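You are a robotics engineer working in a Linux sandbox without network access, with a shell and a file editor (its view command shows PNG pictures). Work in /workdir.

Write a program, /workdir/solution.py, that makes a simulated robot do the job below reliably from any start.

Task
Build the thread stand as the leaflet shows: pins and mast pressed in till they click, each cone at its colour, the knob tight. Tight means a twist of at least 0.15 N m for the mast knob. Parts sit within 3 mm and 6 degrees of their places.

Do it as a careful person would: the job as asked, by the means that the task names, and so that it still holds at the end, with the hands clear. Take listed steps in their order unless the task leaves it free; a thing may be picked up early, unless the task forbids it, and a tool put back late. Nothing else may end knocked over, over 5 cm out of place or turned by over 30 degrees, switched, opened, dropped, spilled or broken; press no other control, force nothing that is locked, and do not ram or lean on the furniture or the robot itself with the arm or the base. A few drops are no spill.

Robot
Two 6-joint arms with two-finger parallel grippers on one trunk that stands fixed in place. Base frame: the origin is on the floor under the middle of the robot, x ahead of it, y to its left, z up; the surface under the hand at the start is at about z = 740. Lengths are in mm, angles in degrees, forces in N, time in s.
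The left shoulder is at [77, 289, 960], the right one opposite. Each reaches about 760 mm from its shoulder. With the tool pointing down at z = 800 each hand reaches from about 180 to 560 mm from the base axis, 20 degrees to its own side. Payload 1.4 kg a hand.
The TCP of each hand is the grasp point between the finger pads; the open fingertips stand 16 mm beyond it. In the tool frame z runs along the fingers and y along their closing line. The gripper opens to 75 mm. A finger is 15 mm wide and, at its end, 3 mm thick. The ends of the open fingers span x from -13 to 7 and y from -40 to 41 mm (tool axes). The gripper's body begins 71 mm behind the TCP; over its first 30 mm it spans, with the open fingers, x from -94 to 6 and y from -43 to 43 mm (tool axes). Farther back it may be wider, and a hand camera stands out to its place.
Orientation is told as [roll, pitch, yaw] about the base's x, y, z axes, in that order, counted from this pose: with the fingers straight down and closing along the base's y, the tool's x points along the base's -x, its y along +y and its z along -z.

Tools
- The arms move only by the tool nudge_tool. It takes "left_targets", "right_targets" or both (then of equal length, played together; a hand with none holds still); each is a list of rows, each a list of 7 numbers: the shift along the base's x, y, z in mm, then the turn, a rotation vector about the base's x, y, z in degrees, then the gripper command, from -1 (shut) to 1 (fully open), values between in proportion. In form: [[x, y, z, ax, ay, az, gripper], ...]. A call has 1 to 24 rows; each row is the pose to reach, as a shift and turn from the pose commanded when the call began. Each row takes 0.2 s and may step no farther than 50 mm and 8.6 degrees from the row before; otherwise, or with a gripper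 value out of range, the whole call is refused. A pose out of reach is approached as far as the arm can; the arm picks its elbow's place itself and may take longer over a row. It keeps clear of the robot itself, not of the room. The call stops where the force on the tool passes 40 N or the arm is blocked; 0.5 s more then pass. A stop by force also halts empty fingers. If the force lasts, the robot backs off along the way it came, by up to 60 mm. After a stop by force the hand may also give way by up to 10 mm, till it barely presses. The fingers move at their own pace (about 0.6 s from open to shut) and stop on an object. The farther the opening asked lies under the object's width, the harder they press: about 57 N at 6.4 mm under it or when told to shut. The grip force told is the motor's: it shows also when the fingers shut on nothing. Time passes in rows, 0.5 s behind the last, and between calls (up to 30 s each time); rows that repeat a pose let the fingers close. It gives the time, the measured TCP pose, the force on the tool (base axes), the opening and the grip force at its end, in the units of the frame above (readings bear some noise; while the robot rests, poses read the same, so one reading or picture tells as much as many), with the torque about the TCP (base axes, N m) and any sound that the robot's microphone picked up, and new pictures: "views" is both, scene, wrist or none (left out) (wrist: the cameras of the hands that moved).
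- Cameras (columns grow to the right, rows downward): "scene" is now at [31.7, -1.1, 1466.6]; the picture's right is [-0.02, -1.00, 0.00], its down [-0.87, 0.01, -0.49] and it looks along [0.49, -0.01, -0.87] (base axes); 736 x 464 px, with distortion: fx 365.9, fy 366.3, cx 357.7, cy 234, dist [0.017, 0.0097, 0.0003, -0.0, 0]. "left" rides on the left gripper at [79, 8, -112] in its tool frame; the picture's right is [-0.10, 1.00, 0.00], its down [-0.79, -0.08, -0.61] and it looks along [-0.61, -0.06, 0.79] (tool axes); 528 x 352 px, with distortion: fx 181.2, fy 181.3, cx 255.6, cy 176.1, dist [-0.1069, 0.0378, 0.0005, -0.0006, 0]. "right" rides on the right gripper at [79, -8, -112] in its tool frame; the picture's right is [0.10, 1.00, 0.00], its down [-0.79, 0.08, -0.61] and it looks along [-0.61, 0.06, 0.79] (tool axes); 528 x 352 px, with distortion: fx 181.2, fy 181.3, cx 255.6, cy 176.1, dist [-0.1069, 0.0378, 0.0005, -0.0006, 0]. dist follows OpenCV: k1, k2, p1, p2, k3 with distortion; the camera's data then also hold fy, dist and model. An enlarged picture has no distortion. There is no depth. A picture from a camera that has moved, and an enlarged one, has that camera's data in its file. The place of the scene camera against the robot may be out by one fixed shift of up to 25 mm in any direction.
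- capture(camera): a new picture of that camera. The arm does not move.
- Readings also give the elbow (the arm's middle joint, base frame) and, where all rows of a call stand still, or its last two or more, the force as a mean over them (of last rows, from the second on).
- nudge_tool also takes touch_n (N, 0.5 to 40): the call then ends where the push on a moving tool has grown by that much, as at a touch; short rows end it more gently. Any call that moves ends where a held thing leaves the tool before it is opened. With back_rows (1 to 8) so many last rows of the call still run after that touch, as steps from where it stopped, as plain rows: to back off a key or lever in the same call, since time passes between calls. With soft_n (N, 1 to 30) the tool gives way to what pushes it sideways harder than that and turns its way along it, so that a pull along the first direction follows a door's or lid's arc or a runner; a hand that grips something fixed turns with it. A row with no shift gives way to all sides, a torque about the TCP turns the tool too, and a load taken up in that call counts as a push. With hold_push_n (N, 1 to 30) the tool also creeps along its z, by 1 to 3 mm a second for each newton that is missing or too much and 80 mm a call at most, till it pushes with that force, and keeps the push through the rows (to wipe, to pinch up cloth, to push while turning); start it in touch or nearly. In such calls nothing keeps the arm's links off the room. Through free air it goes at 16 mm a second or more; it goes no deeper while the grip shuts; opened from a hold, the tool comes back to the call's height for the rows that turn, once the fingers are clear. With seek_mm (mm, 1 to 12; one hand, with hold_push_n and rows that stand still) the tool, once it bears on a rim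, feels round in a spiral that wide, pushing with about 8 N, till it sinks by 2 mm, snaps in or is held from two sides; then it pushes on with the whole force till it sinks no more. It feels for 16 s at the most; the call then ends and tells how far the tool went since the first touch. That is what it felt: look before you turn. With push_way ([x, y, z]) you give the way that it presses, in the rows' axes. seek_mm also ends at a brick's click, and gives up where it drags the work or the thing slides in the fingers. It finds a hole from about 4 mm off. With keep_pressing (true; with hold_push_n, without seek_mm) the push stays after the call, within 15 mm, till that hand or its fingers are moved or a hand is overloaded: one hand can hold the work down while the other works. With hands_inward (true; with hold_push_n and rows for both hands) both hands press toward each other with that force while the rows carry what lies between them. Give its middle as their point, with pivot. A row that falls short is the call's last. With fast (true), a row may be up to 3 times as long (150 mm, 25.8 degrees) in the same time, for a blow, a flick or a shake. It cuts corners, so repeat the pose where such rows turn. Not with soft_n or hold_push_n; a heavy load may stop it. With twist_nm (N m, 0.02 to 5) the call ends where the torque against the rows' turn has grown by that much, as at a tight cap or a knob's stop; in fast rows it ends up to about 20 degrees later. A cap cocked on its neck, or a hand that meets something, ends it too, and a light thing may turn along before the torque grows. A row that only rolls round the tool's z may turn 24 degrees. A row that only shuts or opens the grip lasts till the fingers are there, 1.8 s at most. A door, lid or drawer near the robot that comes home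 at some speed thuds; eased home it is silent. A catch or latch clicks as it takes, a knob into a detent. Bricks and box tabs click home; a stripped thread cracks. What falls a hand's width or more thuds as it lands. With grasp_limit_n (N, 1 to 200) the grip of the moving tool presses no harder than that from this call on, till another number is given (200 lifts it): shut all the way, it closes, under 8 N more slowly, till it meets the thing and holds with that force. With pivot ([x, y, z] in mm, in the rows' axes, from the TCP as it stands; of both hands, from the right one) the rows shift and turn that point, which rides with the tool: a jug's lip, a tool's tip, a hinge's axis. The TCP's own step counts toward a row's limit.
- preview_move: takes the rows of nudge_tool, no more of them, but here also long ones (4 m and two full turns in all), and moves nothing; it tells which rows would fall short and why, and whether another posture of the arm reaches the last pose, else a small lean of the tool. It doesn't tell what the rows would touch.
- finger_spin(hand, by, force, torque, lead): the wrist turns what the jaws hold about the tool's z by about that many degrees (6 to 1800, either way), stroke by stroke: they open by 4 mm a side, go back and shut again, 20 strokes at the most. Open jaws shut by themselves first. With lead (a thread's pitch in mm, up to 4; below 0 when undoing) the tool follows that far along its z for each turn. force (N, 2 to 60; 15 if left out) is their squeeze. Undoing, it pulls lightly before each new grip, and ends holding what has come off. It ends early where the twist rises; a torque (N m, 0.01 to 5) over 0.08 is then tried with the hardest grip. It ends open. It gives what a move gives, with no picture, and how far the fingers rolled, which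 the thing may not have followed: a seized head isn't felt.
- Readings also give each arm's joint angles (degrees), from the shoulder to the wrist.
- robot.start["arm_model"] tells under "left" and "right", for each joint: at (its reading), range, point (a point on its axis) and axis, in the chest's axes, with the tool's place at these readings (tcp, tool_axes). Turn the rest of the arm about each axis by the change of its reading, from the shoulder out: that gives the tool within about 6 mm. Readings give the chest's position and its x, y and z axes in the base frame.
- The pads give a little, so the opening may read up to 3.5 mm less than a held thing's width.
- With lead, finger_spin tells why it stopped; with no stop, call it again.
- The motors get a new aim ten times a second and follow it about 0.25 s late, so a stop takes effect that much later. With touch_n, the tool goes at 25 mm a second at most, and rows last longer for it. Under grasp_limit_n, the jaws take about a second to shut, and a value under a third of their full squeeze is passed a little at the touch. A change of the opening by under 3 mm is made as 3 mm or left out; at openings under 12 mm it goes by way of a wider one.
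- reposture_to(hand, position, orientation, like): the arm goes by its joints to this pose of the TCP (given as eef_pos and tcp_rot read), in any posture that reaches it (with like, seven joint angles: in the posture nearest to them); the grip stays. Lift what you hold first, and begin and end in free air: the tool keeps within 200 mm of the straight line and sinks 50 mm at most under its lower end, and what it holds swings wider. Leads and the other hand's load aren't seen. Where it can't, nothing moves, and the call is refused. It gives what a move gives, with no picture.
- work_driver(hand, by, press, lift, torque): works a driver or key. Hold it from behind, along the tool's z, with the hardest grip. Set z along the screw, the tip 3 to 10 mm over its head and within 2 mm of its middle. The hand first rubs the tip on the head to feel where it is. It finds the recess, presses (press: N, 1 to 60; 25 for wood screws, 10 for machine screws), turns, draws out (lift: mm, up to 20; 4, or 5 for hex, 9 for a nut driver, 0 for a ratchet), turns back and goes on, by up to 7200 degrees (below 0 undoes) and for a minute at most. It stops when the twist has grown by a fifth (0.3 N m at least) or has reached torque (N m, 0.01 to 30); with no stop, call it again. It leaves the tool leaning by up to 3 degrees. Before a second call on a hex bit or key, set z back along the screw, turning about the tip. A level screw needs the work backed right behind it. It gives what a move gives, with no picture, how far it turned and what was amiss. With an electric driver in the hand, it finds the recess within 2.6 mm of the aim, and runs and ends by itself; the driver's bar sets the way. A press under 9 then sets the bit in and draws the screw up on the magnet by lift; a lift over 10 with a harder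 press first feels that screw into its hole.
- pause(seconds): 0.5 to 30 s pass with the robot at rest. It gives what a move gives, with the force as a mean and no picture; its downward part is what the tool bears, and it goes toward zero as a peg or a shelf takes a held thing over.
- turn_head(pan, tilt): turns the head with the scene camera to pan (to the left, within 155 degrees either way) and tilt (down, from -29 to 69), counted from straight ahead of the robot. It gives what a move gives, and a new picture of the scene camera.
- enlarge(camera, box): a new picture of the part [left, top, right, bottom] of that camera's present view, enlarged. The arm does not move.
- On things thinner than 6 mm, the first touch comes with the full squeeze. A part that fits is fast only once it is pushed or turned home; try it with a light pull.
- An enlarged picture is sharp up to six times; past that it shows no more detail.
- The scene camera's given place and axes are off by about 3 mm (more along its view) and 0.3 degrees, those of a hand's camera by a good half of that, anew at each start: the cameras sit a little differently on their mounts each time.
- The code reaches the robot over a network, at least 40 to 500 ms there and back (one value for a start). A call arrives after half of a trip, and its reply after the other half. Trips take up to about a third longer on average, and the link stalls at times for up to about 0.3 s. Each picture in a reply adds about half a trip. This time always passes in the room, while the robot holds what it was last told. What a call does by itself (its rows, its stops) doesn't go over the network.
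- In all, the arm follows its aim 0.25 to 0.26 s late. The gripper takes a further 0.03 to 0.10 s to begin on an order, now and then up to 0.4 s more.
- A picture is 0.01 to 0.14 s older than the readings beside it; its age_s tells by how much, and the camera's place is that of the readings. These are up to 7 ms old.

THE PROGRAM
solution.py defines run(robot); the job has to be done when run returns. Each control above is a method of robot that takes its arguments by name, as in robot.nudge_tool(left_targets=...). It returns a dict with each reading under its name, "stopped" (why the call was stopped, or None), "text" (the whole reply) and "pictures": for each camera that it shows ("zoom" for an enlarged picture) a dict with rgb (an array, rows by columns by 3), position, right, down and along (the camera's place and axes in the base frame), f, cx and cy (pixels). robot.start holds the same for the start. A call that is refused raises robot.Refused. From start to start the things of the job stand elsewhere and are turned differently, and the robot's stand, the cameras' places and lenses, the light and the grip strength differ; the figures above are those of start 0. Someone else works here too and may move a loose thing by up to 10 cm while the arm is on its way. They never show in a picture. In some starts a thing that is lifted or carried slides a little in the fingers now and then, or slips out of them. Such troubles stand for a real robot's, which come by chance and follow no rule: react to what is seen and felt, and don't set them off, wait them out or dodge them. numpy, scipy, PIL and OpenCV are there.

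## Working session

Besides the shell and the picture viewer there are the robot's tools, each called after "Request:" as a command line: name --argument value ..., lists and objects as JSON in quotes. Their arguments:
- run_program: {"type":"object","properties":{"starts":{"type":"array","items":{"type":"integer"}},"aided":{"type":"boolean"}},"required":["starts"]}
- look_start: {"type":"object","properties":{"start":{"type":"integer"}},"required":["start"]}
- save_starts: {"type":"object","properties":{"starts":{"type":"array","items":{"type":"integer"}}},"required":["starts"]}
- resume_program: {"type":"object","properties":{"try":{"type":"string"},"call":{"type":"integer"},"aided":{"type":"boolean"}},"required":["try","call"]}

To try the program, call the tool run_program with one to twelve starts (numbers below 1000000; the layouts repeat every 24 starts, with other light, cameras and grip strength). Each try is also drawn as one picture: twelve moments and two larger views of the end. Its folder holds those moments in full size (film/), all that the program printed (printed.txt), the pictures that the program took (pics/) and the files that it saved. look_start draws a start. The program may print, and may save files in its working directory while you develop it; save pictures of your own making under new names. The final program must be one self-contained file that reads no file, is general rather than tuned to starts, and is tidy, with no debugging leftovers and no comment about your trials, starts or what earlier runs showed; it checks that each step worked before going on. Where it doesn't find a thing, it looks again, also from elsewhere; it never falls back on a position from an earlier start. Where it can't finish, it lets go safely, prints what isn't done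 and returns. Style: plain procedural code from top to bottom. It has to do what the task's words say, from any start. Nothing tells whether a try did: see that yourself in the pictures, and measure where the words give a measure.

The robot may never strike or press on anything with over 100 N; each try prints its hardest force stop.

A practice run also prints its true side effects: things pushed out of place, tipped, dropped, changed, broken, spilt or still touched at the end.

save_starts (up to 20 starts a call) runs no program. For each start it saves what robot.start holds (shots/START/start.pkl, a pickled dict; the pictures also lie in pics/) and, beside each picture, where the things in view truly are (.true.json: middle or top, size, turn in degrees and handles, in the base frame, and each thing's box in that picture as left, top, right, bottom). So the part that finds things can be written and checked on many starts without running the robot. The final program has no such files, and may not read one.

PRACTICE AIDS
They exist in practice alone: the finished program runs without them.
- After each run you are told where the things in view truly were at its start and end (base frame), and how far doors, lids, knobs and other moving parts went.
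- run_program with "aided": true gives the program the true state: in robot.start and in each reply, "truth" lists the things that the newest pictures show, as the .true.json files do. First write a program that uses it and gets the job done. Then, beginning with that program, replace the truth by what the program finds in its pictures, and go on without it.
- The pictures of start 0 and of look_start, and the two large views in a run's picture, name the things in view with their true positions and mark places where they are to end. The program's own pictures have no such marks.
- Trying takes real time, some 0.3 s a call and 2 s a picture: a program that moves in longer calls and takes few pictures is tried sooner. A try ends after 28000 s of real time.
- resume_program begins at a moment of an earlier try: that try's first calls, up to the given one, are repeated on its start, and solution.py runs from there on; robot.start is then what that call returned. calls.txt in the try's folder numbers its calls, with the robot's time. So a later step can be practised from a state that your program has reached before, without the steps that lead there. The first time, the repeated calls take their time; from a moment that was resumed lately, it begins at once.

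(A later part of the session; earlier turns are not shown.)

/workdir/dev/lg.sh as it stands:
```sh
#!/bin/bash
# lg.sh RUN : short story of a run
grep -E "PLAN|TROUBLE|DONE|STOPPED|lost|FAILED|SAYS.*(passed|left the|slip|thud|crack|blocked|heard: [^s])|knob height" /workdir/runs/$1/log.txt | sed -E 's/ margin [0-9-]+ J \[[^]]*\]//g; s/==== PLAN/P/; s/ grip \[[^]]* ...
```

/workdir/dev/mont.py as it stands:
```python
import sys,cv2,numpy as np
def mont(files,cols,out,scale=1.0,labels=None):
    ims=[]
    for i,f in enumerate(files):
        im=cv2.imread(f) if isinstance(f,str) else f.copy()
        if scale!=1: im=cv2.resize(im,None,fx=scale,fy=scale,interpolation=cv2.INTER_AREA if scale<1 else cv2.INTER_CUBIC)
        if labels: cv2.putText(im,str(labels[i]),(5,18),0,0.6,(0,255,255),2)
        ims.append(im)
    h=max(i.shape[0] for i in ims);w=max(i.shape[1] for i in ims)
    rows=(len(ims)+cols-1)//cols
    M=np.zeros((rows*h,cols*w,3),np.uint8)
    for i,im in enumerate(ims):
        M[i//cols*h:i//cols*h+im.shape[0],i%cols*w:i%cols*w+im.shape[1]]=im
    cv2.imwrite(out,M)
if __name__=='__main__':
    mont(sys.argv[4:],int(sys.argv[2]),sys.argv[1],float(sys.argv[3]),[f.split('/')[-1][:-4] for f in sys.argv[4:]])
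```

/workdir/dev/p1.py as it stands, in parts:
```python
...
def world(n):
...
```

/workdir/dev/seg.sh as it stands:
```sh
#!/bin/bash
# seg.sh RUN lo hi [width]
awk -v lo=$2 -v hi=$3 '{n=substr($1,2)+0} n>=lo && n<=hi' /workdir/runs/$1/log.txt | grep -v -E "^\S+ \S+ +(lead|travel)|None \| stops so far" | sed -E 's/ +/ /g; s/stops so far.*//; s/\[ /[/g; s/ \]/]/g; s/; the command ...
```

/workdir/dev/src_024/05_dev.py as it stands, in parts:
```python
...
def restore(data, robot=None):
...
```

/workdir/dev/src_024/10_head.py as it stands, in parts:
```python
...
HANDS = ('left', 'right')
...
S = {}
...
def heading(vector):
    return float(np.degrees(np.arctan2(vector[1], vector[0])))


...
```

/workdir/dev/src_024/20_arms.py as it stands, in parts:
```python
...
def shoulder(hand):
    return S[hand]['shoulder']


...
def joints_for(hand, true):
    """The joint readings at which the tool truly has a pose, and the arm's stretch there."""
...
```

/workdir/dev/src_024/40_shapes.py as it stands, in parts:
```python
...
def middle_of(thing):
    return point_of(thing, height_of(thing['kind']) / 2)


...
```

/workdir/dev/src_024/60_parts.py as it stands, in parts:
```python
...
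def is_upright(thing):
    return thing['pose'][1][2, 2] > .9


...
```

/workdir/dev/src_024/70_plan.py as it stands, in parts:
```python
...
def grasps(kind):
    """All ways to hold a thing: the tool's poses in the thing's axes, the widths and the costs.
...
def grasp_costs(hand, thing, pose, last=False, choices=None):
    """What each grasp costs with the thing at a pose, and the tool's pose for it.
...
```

```bash
cd /workdir/runs; ../dev/seg.sh 024_start33 398 413 200; ls 024_start33 | grep -E "^04[01]" | tr '\n' ' '; echo; ../dev/seg.sh 024_start26 617 643 200;  ls 024_start26 | grep -E "^06[2-4]" | tr '\n' ' '; echo; ../dev/lg.sh 024_start42 200 | grep -v DONE | sed -n '9,40p'
```

```text
[401 534s] say inspect holder 0.82 0.99 [1.2 0.3 0. -0. -0.1 0.] True
[401 534s] say DONE holder [1.2 0.3 0.]
[401 534s] say HUNT holder
[403 538s] locate [0.3 -0.2 1.1 0.4 -0.4 -0.1] 0.81 157
[403 538s] locate WIDE [-0.9 -1.6 -2.2 0.8 -0.8 -0.2] 0.89 169
[404 538s] found holder 0.94 [-260. -176. -16.] [-1. 0. -0.1]
[405 538s] found holder 0.96 [-260. -176. -16.] [-1. 0. -0.1]
[407 542s] say HUNT holder
[409 545s] locate [-0.3 -0.2 -0.3 0. -0.1 -0.1] 0.91 179
[410 545s] found holder 0.96 [-260. -176. -16.] [-1. 0. -0.1]
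[411 545s] found holder 0.97 [-260. -176. -16.] [-1. 0. -0.1]
[413 549s] say STOPPED a holder is out of reach ['holders', 'cones', 'mast', 'guide bar', 'knob', 'last check']
0401_inspect.jpg 0401_inspect.pkl 0401_survey.jpg 0401_survey.pkl 0405_hunt.jpg 0405_hunt.pkl 0407_survey.jpg 0407_survey.pkl 0411_hunt.jpg 0411_hunt.pkl 0413_survey.jpg 0413_survey.pkl 
[617 1000s] say inspect knob 0.95 0.67 [0.2 0.2 -0. -0. -0. -0.] False
[617 1000s] ==== PLAN knob 9.99 from [-131. -155. -18.] up to [0. 0. 162.] last grip [-8.3 -4.8 17.5] tilt 45 margin 42 J [22. 24. 145. -36. 85. -4.] > tilt 45 margin 52 J [28. 38. 68. 32. 68. -22.] c
[619 1006s] locate [0.1 -0.8 0.6 0. -0.1 0.3] 0.82 150
[619 1006s] locate WIDE [0.1 -1.2 0.7 0.1 -0.1 0.3] 0.82 150
[620 1006s] take knob [0.6 1.1 0.5 0.6 -0.2 0.] 0.62 ev 0.85 w 39.6
[621 1009s] settle 1 [0.5 0.8 0.] -0.83 [0.3 -0.8 -0.1]
[622 1011s] settle 0 [0.3 -0.7 0.] 0.79 [0.3 -0.9 -0.3]
[623 1013s] shut miss [1.3 1.4 -0.2 -0.2 0.3 0.2] F [-0.6, -0.6, 0.9] w 24.1 g 16.3
[626 1016s] stopped in row 1: the held thing the tool| 
[626 1017s] say TROUBLE the hand was stopped on its way: stopped in row 1: the held thing left the tool
[631 1025s] say inspect knob -0.14 0.12 [1.1 0.6 0. -0. -0. -0.] False
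[631 1025s] found knob 0.61 [-108. -137. -6.] [-0. -1. 0.]
[631 1025s] say HUNT knob
[633 1031s] locate [0.2 0.5 -0.3 0. -0.2 -0.2] 1.0 192
[634 1031s] found knob 0.8 [-118. -151. -6.] [0.9 0.4 -0.]
[635 1031s] found knob 0.78 [-118. -151. -6.] [0.9 0.4 0.]
[637 1038s] say HUNT knob
[639 1045s] locate [-0. 0. -0.4 0. 0. -0.1] 1.0 191
[640 1045s] found knob 0.82 [-118. -151. -6.] [0.9 0.4 -0.]
[641 1045s] found knob 0.78 [-118. -151. -6.] [0.9 0.4 0.]
[643 1052s] say STOPPED a knob is out of reach ['knob', 'last check']
0620_take.jpg 0620_take.pkl 0631_inspect.jpg 0631_inspect.pkl 0631_survey.jpg 0631_survey.pkl 0635_hunt.jpg 0635_hunt.pkl 0637_survey.jpg 0637_survey.pkl 0641_hunt.jpg 0641_hunt.pkl 0643_survey.jpg 0643_survey.pkl 
[197 341s] P disc left 8.45 from [-110. 240. -10.] up to [ 0. -52. 0.] last tilt 30 > tilt 30
[228 398s] P disc left 7.82 from [-110. 325. -10.] up to [-0. 52. 0.] last tilt 20 > tilt 20
[254 444s] P disc left 8.53 from [-195. 325. -10.] up to [ -0. 122. 0.] last tilt 5 > tilt 5
[289 496s] P holder left 8.19 from [-103. -67. -18.] up to [ -0. 122. 5.] last tilt 23 > tilt 23
[319 555s] P holder right 7.89 from [ -36. -218. -18.] up to [-0. 52. 5.] last tilt 30 > tilt 30
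[349 608s] P holder right 7.66 from [ -51. -373. -18.] up to [ 0. -52. 5.] last tilt 23 > tilt 23
[374 654s] P holder left 30.16 from [-254. -198. -16.] LYING to [-112. 51. -4.] VIA tilt 33 > tilt 29
[378 671s] locate FAILED
[392 687s] TROUBLE the fingers met something above the holder
[399 697s] P holder left 29.87 from [-255. -196. -11.] LYING to [-112. 51. -4.] VIA tilt 34 > tilt 29
[401 706s] locate FAILED
[415 721s] TROUBLE the fingers met something above the holder
[422 731s] P holder left 34.24 from [-256. -196. -11.] LYING to [-112. 51. -4.] VIA tilt 28 > tilt 22
[424 740s] locate FAILED
[438 756s] TROUBLE the fingers met something above the holder
[445 774s] P holder left 36.72 from [-256. -196. -11.] LYING to [-112. 51. -4.] VIA tilt 34 > tilt 29
[449 790s] locate FAILED
[463 806s] TROUBLE the fingers met something above the holder
[470 817s] P holder left 38.42 from [-256. -196. -12.] LYING to [-112. 51. -4.] VIA tilt 41 > tilt 37
[472 826s] locate FAILED
[477 833s] TROUBLE the fingers met something above the holder
[484 844s] P holder left 44.25 from [-254. -198. -16.] LYING to [-112. 51. -4.] VIA tilt 33 > tilt 29
[489 858s] TROUBLE the fingers met something above the holder
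[495 870s] P holder left 48.34 from [-254. -198. -16.] LYING to [-112. 51. -4.] VIA tilt 33 > tilt 29
[499 887s] locate FAILED
[513 903s] TROUBLE the fingers met something above the holder
[520 914s] P holder left 45.39 from [-255. -196. -12.] LYING to [-112. 51. -4.] VIA tilt 27 > tilt 22
[522 922s] locate FAILED
[536 938s] TROUBLE the fingers met something above the holder
[543 949s] P holder left 49.41 from [-255. -196. -11.] LYING to [-112. 51. -4.] VIA tilt 27 > tilt 22
[545 958s] locate FAILED
[559 974s] TROUBLE the fingers met something above the holder
```

View /workdir/runs/024_start42/film.png

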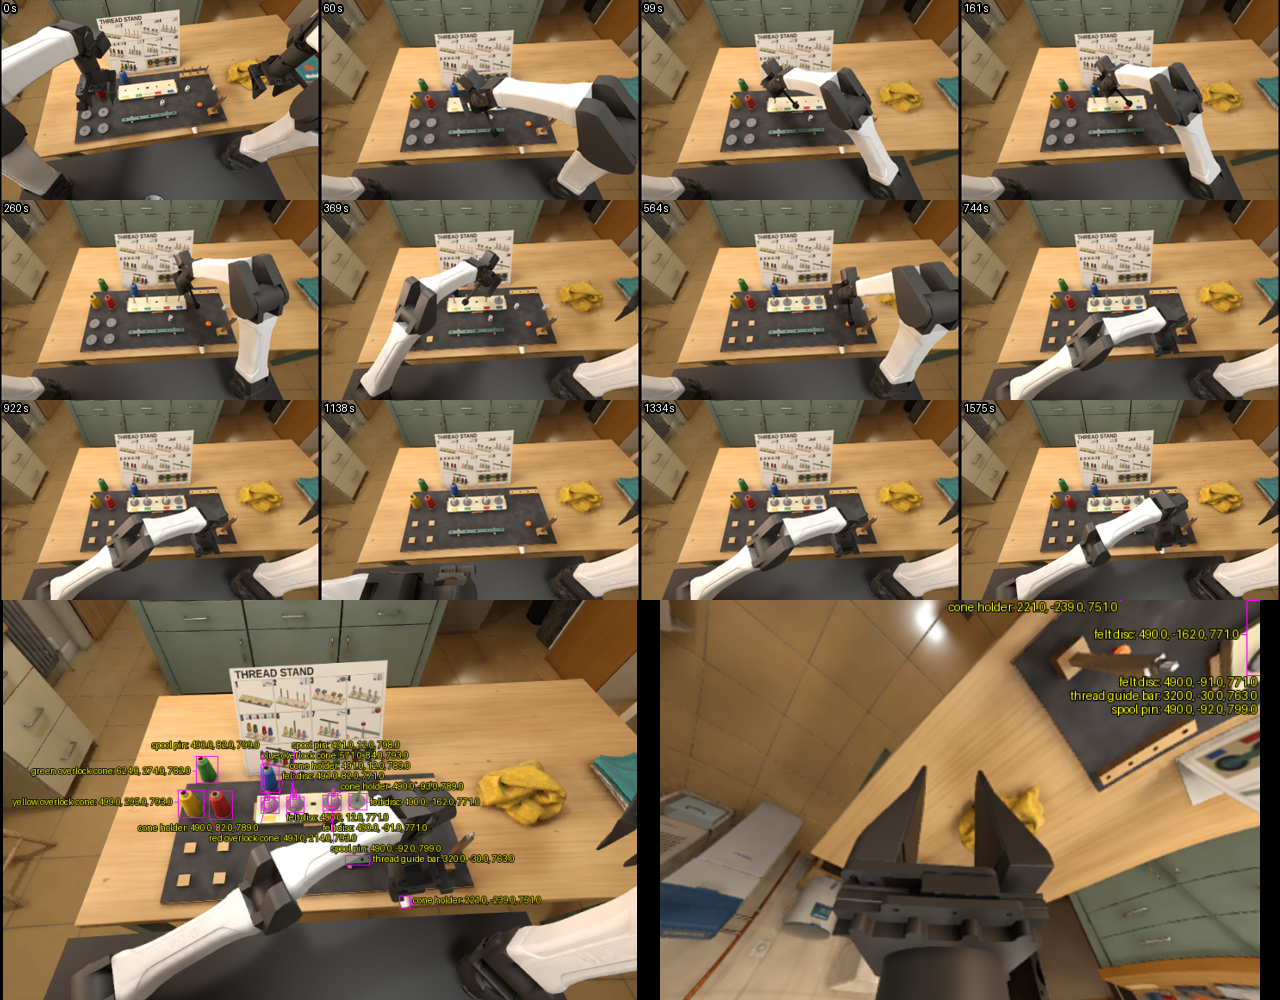

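```bash
cd /workdir/runs; ../dev/seg.sh 024_start42 374 400 230;  ../dev/seg.sh 024_start42 484 490 230; python3 ../dev/mont.py ../dev/a.png 3 .62 024_start42/0379_take.jpg 024_start42/0378_nolocate.jpg 024_start42/0487_take.jpg 024_start33/0405_hunt.jpg 024_start26/0635_hunt.jpg 024_start26/0631_inspect.jpg 024_start26/0620_take.jpg 024_start26/0631_survey.jpg 024_start33/0401_survey.jpg; ls 024_start42 | grep -E "^04[89]|^037" | tr '\n' ' '
```

```text
[374 654s] say inspect holder 0.81 0.97 [0.3 -0.9 0. -0.1 -0.2 0.] True
[374 654s] say DONE holder [0.3 -0.9 0.]
[374 654s] ==== PLAN holder 30.16 from [-254. -198. -16.] LYING to [-112. 51. -4.] VIA grip [-10.6 -2.8 7.5] tilt 33 margin 13 J [70. 70. 44. 55. 59. -110.] > tilt 29 margin 161 J [42. 35. 108. 11. 69. -44.] cpu 43
[377 669s] None | hand out of reach, approached as far as the arm can: row 3 (row 3: the arm would meet the robot's body; short by 4.0 mm and 0.0 degrees)
[378 671s] locate [0.3 -0. -0.2 -0. -0. -0.] 0.0 0
[378 671s] locate WIDE [2.2 0.3 -2.2 0.4 -0.1 0.3] 0.93 25
[378 671s] locate FAILED
[379 671s] take holder [-0.7 -3.3 4.1 -0.1 1.3 -0.1] 0.8 ev 0.87 w 37.4
[380 671s] None | hand out of reach, approached as far as the arm can: row 1 (row 1: the arm would meet the robot's body; short by 5.0 mm and 1.0 degrees)
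[381 673s] None | hand out of reach, approached as far as the arm can: row 1 (row 1: the arm would meet the robot's body; short by 5.0 mm and 0.0 degrees)
[382 674s] None | hand out of reach, approached as far as the arm can: row 1 (row 1: the arm would meet the robot's body; short by 4.0 mm and 0.0 degrees)
[383 676s] None | hand out of reach, approached as far as the arm can: row 1 (row 1: the arm would meet the robot's body; short by 5.0 mm and 0.0 degrees)
[384 677s] None | hand out of reach, approached as far as the arm can: row 1 (row 1: the arm would meet the robot's body; short by 4.0 mm and 0.0 degrees)
[385 678s] None | hand out of reach, approached as far as the arm can: row 1 (row 1: the arm would meet the robot's body; short by 4.0 mm and 0.0 degrees)
[386 679s] None | hand out of reach, approached as far as the arm can: row 1 (row 1: the arm would meet the robot's body; short by 5.0 mm and 0.0 degrees)
[387 680s] None | hand out of reach, approached as far as the arm can: row 1 (row 1: the arm would meet the robot's body; short by 4.0 mm and 0.0 degrees)
[388 681s] None | hand out of reach, approached as far as the arm can: row 1 (row 1: the arm would meet the robot's body; short by 5.0 mm and 0.0 degrees)
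[389 682s] None | hand out of reach, approached as far as the arm can: row 1 (row 1: the arm would meet the robot's body; short by 4.0 mm and 0.0 degrees)
[390 683s] None | hand out of reach, approached as far as the arm can: row 1 (row 1: the arm would meet the robot's body; short by 3.0 mm and 0.0 degrees)
[391 684s] None | hand out of reach, approached as far as the arm can: row 1 (row 1: the arm would meet the robot's body; short by 4.0 mm and 0.0 degrees)
[391 685s] settle 11 [-0.4 -1.5 0.] -4.94 [0.2 0.9 -0.6]
[392 685s] None | hand out of reach, approached as far as the arm can: row 2 (row 2: the arm would meet the robot's body; short by 7.0 mm and 0.0 degrees)
[392 687s] say TROUBLE the fingers met something above the holder
[395 690s] None | hand out of reach, approached as far as the arm can: row 1 (row 1: the arm can't take that pose from this posture; short by 21.0 mm and 2.0 degrees)
[396 692s] None | hand out of reach, approached as far as the arm can: row 17 (row 17: the arm would meet the robot's body; short by 6.0 mm and 1.0 degrees)
[397 696s] None | hand out of reach, approached as far as the arm can: row 1 (row 1: the arm would meet the robot's body; short by 16.0 mm and 5.0 degrees)
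[399 697s] say inspect holder 0.71 0.38 [0.2 4.5 -0. -0.5 -0.1 4.3] False
[399 697s] ==== PLAN holder 29.87 from [-255. -196. -11.] LYING to [-112. 51. -4.] VIA grip [-7. -1.9 5.3] tilt 34 margin 21 J [70. 67. 50. 49. 58. -105.] > tilt 29 margin 164 J [41. 35. 109. 10. 69. -44.] cpu 45
[484 844s] say inspect holder 0.32 0.39 [0.8 3.1 0. -0.2 -0.1 1.9] False
[484 844s] found holder 1.0 [-254. -198. -16.] [-1. -0.1 -0.1]
[484 844s] ==== PLAN holder 44.25 from [-254. -198. -16.] LYING to [-112. 51. -4.] VIA grip [-10.6 -2.8 7.5] tilt 33 margin 14 J [70. 70. 44. 55. 59. -110.] > tilt 29 margin 161 J [42. 35. 109. 10. 70. -44.] cpu 57
[485 844s] None | hand out of reach, approached as far as the arm can: row 2 (row 2: the arm would meet the robot's body; short by 21.0 mm and 7.0 degrees)
[486 849s] locate [0.1 0.1 0.4 0. -0.1 -0.] 0.5 96
[486 849s] locate WIDE [-2. 1.9 -1.5 0.5 0.4 -0.1] 0.91 175
[487 849s] take holder [3. -2.5 7.6 3. -24. -3.5] 0.62 ev 0.16 w 39.2
[488 849s] stopped in row 5: TOUCH (hand on the robot's body)| 
[488 857s] settle 0 [141.5 -289.8 0.] -140.82 [13. -14.9 -52.5]
[489 857s] stopped in row 3: TOUCH (hand on the robot's body)| 
[489 858s] say TROUBLE the fingers met something above the holder
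0374_inspect.jpg 0374_inspect.pkl 0374_survey.jpg 0374_survey.pkl 0378_nolocate.jpg 0379_take.jpg 0379_take.pkl 0484_inspect.jpg 0484_inspect.pkl 0484_survey.jpg 0484_survey.pkl 0487_take.jpg 0487_take.pkl 0495_inspect.jpg 0495_inspect.pkl 0495_survey.jpg 0495_survey.pkl 0499_nolocate.jpg 
```

View /workdir/dev/a.png

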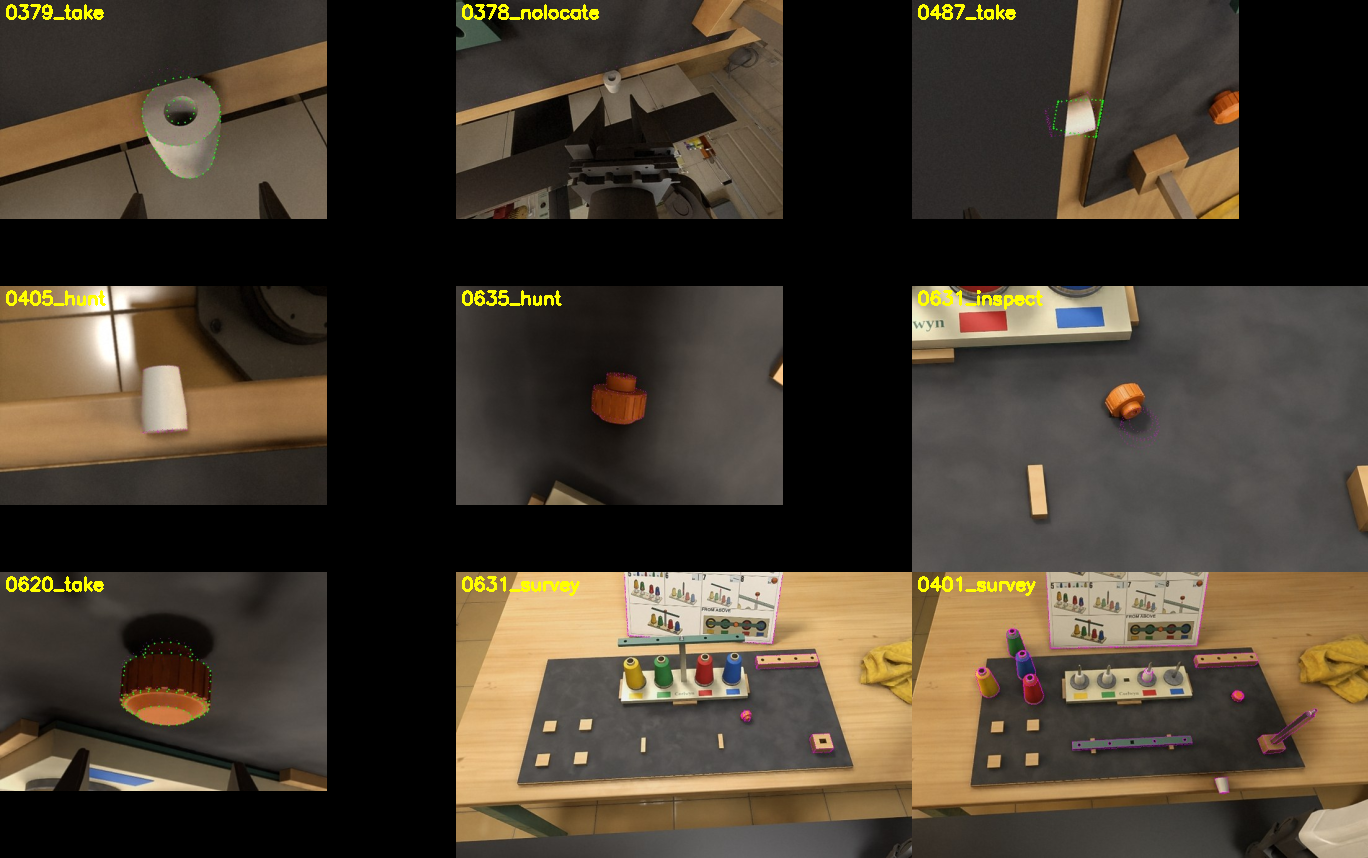

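```bash
cd /workdir/dev; cat p1.py; grep -h -E "body|can't take" ../runs/02[0-4]_start*/log.txt -l; for f in ../runs/02[0-4]_start*/log.txt; do echo -n "$(echo $f | cut -c9-20) $(grep -c "robot's body" $f)/$(grep -c "out of reach" $f); "; done; echo; cat m1.txt m2.txt | tr -s ' ' | sed 's/ holder /\nholder /g; s/ \(pin\|disc\|red\|green\|blue\|yellow\|mast\|bar\|knob\) /\n\1 /g' | grep -E "^==|^holder.*(VIA|via)" | cut -c1-150
```

```text
from off import *
import json,time
def world(n):
    load_start(n); T={}
    for c in ('scene','left','right'):
        for t in json.load(open(f'/workdir/shots/{n}/pics/000_{c}.true.json'))['things']: T[(t['name'],tuple(t['centre']))]=t
    b=[t for t in T.values() if 'bar' in t['name']][0]['centre']; S['base']=(np.array([b[0]+170,b[1]-10,769.]),EYE3); S['labels']=('yellow','green','red','blue')
    S['fixed']=[dict(kind='mat',pose=on_base(-70,0,TABLE-DECK)),dict(kind='cleats',pose=on_base(-9.5,0,MAT-DECK)),dict(kind='base',pose=on_base(-9.5,0,MAT-DECK)),
      dict(kind='plate',pose=(np.array([2,0,743.]),EYE3)),dict(kind='rack',pose=on_base(55,-280,-18)),dict(kind='block',pose=on_base(-190,-310,-18)),dict(kind='leaflet',pose=(on_base(140,0,-29)[0],turn([0,30,0])))]
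    S['fixed']+=[dict(kind='shoulder', pose=(shoulder(hand) - 67 * UP, EYE3)) for hand in HANDS]
    P=[dict(kind='pin',pose=on_base(55,-212.5-45*k,-18)) for k in range(4)]+[dict(kind='mast',pose=on_base(-190,-310,-18)),dict(kind='bar',pose=on_base(-170,10,-10))]
    P+=[dict(kind='disc',pose=on_base(x,y,-10)) for x in(-195,-110) for y in(240,325)]
    for t in T.values():
        k=t['name'].split()[-1]
        if k in('cone','holder'):
            c=np.array(t['centre']); p=dict(kind=k)
            if k=='cone': p['colour']=t['name'].split()[0]
            if t['tilt']>30:
                yaw=(t['yaw']+90 if k=='holder' else heading(c-S['base'][0]-[60,325,0])*.5)
                p['pose']=resting_pose(k,about_z(yaw)@turn(RESTS[k][1]),np.r_[c[:2],TABLE])
            else: p['pose']=(np.r_[c[:2],t['foot_top_z'][0]],EYE3)
            P.append(p)
    P.append(dict(kind='knob',pose=on_base(-110,-185,-18)))
    S['parts']=P
    for p in P: p.update(last_seen=None, missed_at=None, handled=False, home=False, done=False, failures=[], hunts=0)
def desc(m):
    def one(t):
        a=joints_for(m['hand'],t)[0]; return f"t{np.degrees(np.arccos(-t[1][2,2])):.0f}m{reach_margin(m['hand'],t):.0f}"
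    return f"{m['hand'][0].upper()}{m['cost']:.0f}({one(m['take'])}>{one(m['give'])}{'' if m['last'] else ' via' if m['place'][1][2,2]>.9 else ' LAY'})"
if __name__=='__main__':
  for n in map(int,sys.argv[1:]):
    world(n); t0=time.time(); print('==',n,S['base'][0])
    for kind,z,ys in (('pin',-12,PIN_HOLES),('disc',0,PIN_HOLES[::-1]),('holder',4.8,PIN_HOLES),('cone',4.8,PIN_HOLES[::-1]),('mast',-12,(0,)),('bar',148.3,(0,)),('knob',162,(0,))):
        ys=list(ys); o=[]; cnt=0
        while ys and cnt<14:
            cnt+=1; best=None
            for rank,y in enumerate(ys if kind=='cone' else ys[:1]):
                for p in sorted(S['parts'],key=lambda p:not is_upright(p)):
                    if p['kind']==kind and not p.get('done') and (kind!='cone' or p['colour']==S['labels'][PIN_HOLES.index(y)]):
                        m=plan(p,on_base(0,y,z),best['rank']-1.5*rank if best else np.inf)
                        if m: best=dict(m,y=y,rank=m['cost']+1.5*rank)
            if not best: o.append('FAIL'); y=ys.pop(0); continue
            o.append(f"{best['y']:.0f}"+desc(best)); best['thing']['pose']=best['place']
            if best['last']: best['thing']['done']=True; ys.remove(best['y'])
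        print('  ',kind,' '.join(o),f'[{time.time()-t0:.0f}s]')
../runs/021_start61/log.txt
../runs/024_start42/log.txt
020_start19/ 0/0; 020_start20/ 0/0; 020_start37/ 0/1; 020_start4/l 0/0; 020_start7/l 0/0; 020_start8/l 0/0; 021_start28/ 0/0; 021_start31/ 0/0; 021_start32/ 0/1; 021_start43/ 0/1; 021_start44/ 0/0; 021_start61/ 31/31; 022_start61/ 0/0; 023_start39/ 0/0; 023_start45/ 0/1; 023_start52/ 0/0; 023_start55/ 0/0; 023_start56/ 0/0; 023_start67/ 0/0; 023_start68/ 0/0; 023_start85/ 0/1; 024_start24/ 0/0; 024_start26/ 0/1; 024_start30/ 0/0; 024_start33/ 0/1; 024_start35/ 0/0; 024_start40/ 0/0; 024_start42/ 311/329; 024_start46/ 0/0; 024_start47/ 0/1; 
== 0
== 1
== 2
== 3
== 4
== 5
== 6
== 7
== 8
== 9
== 10
== 11
== 12
== 13
== 14
== 15
== 16
== 17
== 18
== 19
== 20
== 21
== 22
== 23
```

```bash
cd /workdir/dev; cat m1.txt m2.txt | tr -s ' \n' ' ' | sed 's/== /\n/g' | python3 -c "
import sys,re
for l in sys.stdin:
    if l.strip(): print(l.split()[0], ' '.join(m[0][0]+':'+m[1] for m in re.findall(r'(holder|red|green|blue|yellow|mast|bar|knob|disc|pin) ([LR]\d+\([^)]*\))',l) if int(re.match(r'.(\d+)',m[1])[1])>13))
"; python3 - <<'E'
import sys; sys.path.insert(0,'/workdir/dev')
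from p1 import *
for n in range(24):
    world(n)
    print(n,S['base'][0][:2],shoulder('right').round(),[ (middle_of(p).round().astype(int).tolist(), 'up' if is_upright(p) else round(heading(p['pose'][1][:,2]))) for p in S['parts'] if p['kind']=='holder' and (middle_of(p)[0]<262 or not is_upright(p))])
E
grep -h "out of reach" ../runs/02[34]_start{45,85,26,33,47}/log.txt 2>/dev/null| cut -c1-220
```

```text
0 
1 g:L20(t40m21>t40m132 LAY)
2 b:L14(t50m118>t50m21)
3 
4 b:L22(t47m21>t47m101 LAY) b:R14(t50m116>t50m24)
5 b:L14(t50m118>t50m21)
6 h:R22(t23m132>t23m64 LAY)
7 h:R15(t41m40>t60m149) b:L14(t68m130>t68m21) b:R24(t31m118>t31m37)
8 h:R26(t17m51>t8m48 LAY) b:R14(t68m8>t68m86)
9 h:R21(t23m102>t23m64 LAY)
10 m:L15(t38m64>t38m78)
11 
12 
13 m:R15(t30m51>t30m44)
14 m:L15(t38m64>t38m78)
15 h:R18(t38m16>t60m65) g:L19(t40m36>t40m131 LAY)
16 b:L15(t45m24>t45m150 via)
17 g:L18(t32m35>t32m33 LAY)
18 h:R22(t23m118>t23m120 LAY)
19 g:L23(t47m16>t47m69 LAY)
20 h:R23(t48m16>t52m65)
21 
22 h:R14(t38m118>t60m82)
23 
0 [490.  10.] [  60. -300.  960.] [([248, -213, 766], 'up')]
1 [490. -90.] [  60. -300.  960.] [([531, -511, 751], 123)]
2 [540.  10.] [  60. -300.  960.] []
3 [ 490. -140.] [  60. -300.  960.] [([248, -485, 766], 'up')]
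4 [540. -40.] [  60. -300.  960.] [([283, -449, 751], -106)]
5 [540.  10.] [  60. -300.  960.] []
6 [ 490. -140.] [  60. -300.  960.] [([220, -149, 751], -9)]
7 [590. -40.] [  60. -300.  960.] [([566, -452, 751], -111)]
8 [540. -90.] [  60. -300.  960.] [([269, -377, 751], 2)]
9 [ 490. -140.] [  60. -300.  960.] [([253, -381, 766], 'up'), ([216, -315, 751], 3)]
10 [490. 110.] [  60. -300.  960.] []
11 [490. -90.] [  60. -300.  960.] [([256, -456, 766], 'up')]
12 [490. -90.] [  60. -300.  960.] [([255, -94, 766], 'up')]
13 [440.  60.] [  60. -300.  960.] []
14 [490. 110.] [  60. -300.  960.] [([448, -301, 751], 88), ([229, 180, 755], 'up')]
15 [490. -90.] [  60. -300.  960.] [([572, -505, 751], 89)]
16 [540. -90.] [  60. -300.  960.] []
17 [490. -40.] [  60. -300.  960.] [([343, -454, 751], -72)]
18 [490. -40.] [  60. -300.  960.] [([221, -239, 751], 22)]
19 [540. -90.] [  60. -300.  960.] []
20 [490. -90.] [  60. -300.  960.] [([556, -508, 751], 61), ([372, -502, 751], -88)]
21 [540. -90.] [  60. -300.  960.] [([542, -516, 751], 92)]
22 [490.  10.] [  60. -300.  960.] [([389, -384, 751], 71)]
23 [540. -90.] [  60. -300.  960.] [([606, -537, 751], 147)]
[1120 1629s] say STOPPED a mast is out of reach ['mast', 'guide bar', 'knob', 'last check']
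[529 911s]   SAYS nudge_tool None | right hand out of reach, approached as far as the arm can: row 4 (row 4: joint 4 at its end (1 is at the shoulder); short by 20.0 mm and 3.0 degrees)
[643 1052s] say STOPPED a knob is out of reach ['knob', 'last check']
[413 549s] say STOPPED a holder is out of reach ['holders', 'cones', 'mast', 'guide bar', 'knob', 'last check']
[440 712s]   SAYS nudge_tool None | right hand out of reach, approached as far as the arm can: row 5 (row 5: joint 4 at its end (1 is at the shoulder); short by 7.0 mm and 0.0 degrees)
```

```bash
cd /workdir/dev; cat > /tmp/t.py <<'E'
from off import *
import time
for pk in ('024_start33/0413_survey','024_start42/0374_survey','024_start26/0643_survey'):
    restore('/workdir/runs/'+pk+'.pkl')
    kind='knob' if '26' in pk[:12] else 'holder'
    t=[p for p in S['parts'] if p['kind']==kind and not p['done']][0]
    print(pk,middle_of(t),t['pose'][1][:,2],[ (f['kind'],f['pose'][0].round()) for f in S['fixed'] if f['kind'] in('plate','shoulder')])
    (spots,turns),w,ex=grasps(kind)
    for h in HANDS:
        c,(p,R)=grasp_costs(h,t,t['pose'])
        print(h,'errors',S[h]['errors'][:9],np.isfinite(c).sum())
        for k in np.argsort(c+ex)[:8]:
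            if np.isfinite(c[k]): print('   ',k,round(c[k],1),ex[k],'tool z',R[k][:,2].round(2),'x',R[k][:,0].round(2),p[k].round(),joints_for(h,(p[k],R[k]))[0].round(),'gtilt',np.degrees(np.arccos(-turns[k][2,2])).round())
E
PYTHONPATH=. python3 /tmp/t.py
```

```text
Traceback (most recent call last):
  File "/tmp/t.py", line 1, in <module>
    from off import *
  File "/workdir/dev/off.py", line 4, in <module>
    from mont import mont
  File "/workdir/dev/mont.py", line 1, in <module>
    import sys,cv2,numpy as np
ModuleNotFoundError: No module named 'cv2'
```

```bash
cd /workdir/dev; echo $PYTHONPATH; cp /tmp/t.py t10.py; python3 t10.py
```

```text
024_start33/0413_survey [ 212.  -326.7  751.4] [-1.   0.  -0.1] [('plate', array([  2.,  -0., 743.])), ('shoulder', array([ 60., 300., 893.])), ('shoulder', array([  60., -300.,  893.]))]
left errors [ -0.2   0.4   0.4   0.1  -0.4   0.2  -1.7 -10.3   1. ] 0
right errors [ -0.4   0.4   0.4   0.9  -0.8  -2.3   2.6 -10.    2.5] 0
024_start42/0374_survey [ 212.5 -230.2  751.4] [-1.  -0.1 -0.1] [('plate', array([  2.,  -0., 743.])), ('shoulder', array([ 60., 300., 893.])), ('shoulder', array([  60., -300.,  893.]))]
left errors [-0.8  0.7 -0.3  6.1 -1.2 -1.3 13.9  8.6 -2.7] 2
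    128 7.4 3.0 tool z [-0.5 -0.2 -0.8] x [ 0.9 -0.1 -0.5] [ 218. -227.  763.] [  70.   70.   44.   55.   59. -110.] gtilt 128.0
    278 10.5 4.0 tool z [-0.5 -0.2 -0.8] x [ 0.9 -0.1 -0.5] [ 211. -227.  762.] [  71.   69.   46.   53.   59. -109.] gtilt 128.0
right errors [ 0.   0.5  0.2 -0.8 -0.4  0.4 -9.2  7.2  4.7] 0
024_start26/0643_survey [ 418.7 -144.5  763.5] [0.9 0.4 0. ] [('plate', array([  2.,  -0., 743.])), ('shoulder', array([ 60., 300., 893.])), ('shoulder', array([  60., -300.,  893.]))]
left errors [ 0.2  0.4  0.6 -0.3  0.1  2.1 -9.6 -4.5  5.1] 12
    118 2.1 2.0 tool z [ 0.5 -0.1 -0.9] x [-0.8 -0.4 -0.4] [ 416. -142.  775.] [ 50.  62.  59.  37. 106.  70.] gtilt 112.0
    113 2.1 2.0 tool z [ 0.3 -0.1 -0.9] x [-0.9 -0.4 -0.2] [ 417. -142.  776.] [48. 65. 52. 42. 98. 68.] gtilt 105.0
    123 2.4 2.0 tool z [ 0.6 -0.  -0.8] x [-0.8 -0.4 -0.5] [ 415. -143.  775.] [ 53.  61.  63.  33. 115.  72.] gtilt 120.0
    128 2.9 2.0 tool z [ 0.6  0.  -0.8] x [-0.7 -0.4 -0.6] [ 413. -144.  774.] [ 56.  60.  66.  30. 123.  73.] gtilt 128.0
    112 4.5 0.5 tool z [ 0.3 -0.1 -0.9] x [-0.9 -0.4 -0.2] [ 415. -143.  773.] [48. 65. 53. 42. 99. 69.] gtilt 105.0
    107 4.6 0.5 tool z [ 0.2 -0.2 -1. ] x [-0.9 -0.4 -0.1] [ 416. -143.  774.] [46. 69. 44. 49. 91. 67.] gtilt 98.0
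    109 3.2 2.0 tool z [ 0.2 -0.2 -1. ] x [-0.9 -0.4 -0.1] [ 412. -144.  775.] [46. 68. 46. 48. 91. 67.] gtilt 98.0
    114 3.4 2.0 tool z [ 0.3 -0.1 -0.9] x [-0.9 -0.4 -0.2] [ 411. -145.  774.] [49. 64. 54. 42. 99. 69.] gtilt 105.0
right errors [-0.3  0.4 -0.   1.6 -0.8 -1.7 -6.1 -7.6  1.2] 25
    117 0.4 0.5 tool z [ 0.4  0.1 -0.9] x [-0.9 -0.3 -0.4] [ 414. -146.  773.] [ 24.  32. 115.   9.  92.   4.] gtilt 112.0
    112 0.4 0.5 tool z [ 0.2  0.1 -1. ] x [-0.9 -0.3 -0.3] [ 415. -146.  773.] [ 24.  37. 105.  22.  91.   4.] gtilt 105.0
    122 0.5 0.5 tool z [ 0.5  0.2 -0.9] x [-0.8 -0.3 -0.5] [ 413. -147.  772.] [ 25.  28. 124.  -4.  92.   4.] gtilt 120.0
    127 0.6 0.5 tool z [ 0.6  0.2 -0.8] x [-0.7 -0.3 -0.6] [ 412. -147.  771.] [ 25.  27. 132. -18.  92.   4.] gtilt 128.0
    111 1.3 0.0 tool z [ 0.2  0.1 -1. ] x [-0.9 -0.3 -0.3] [ 416. -145.  770.] [ 24.  37. 105.  21.  91.   4.] gtilt 105.0
    132 0.9 0.5 tool z [ 0.7  0.3 -0.7] x [-0.7 -0.3 -0.7] [ 411. -147.  769.] [ 25.  27. 140. -33.  93.   4.] gtilt 135.0
    116 1.6 0.0 tool z [ 0.4  0.1 -0.9] x [-0.9 -0.3 -0.4] [ 416. -146.  769.] [ 24.  33. 114.   9.  92.   4.] gtilt 112.0
    121 1.9 0.0 tool z [ 0.5  0.2 -0.9] x [-0.8 -0.3 -0.5] [ 415. -146.  768.] [ 25.  29. 123.  -4.  92.   4.] gtilt 120.0
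```

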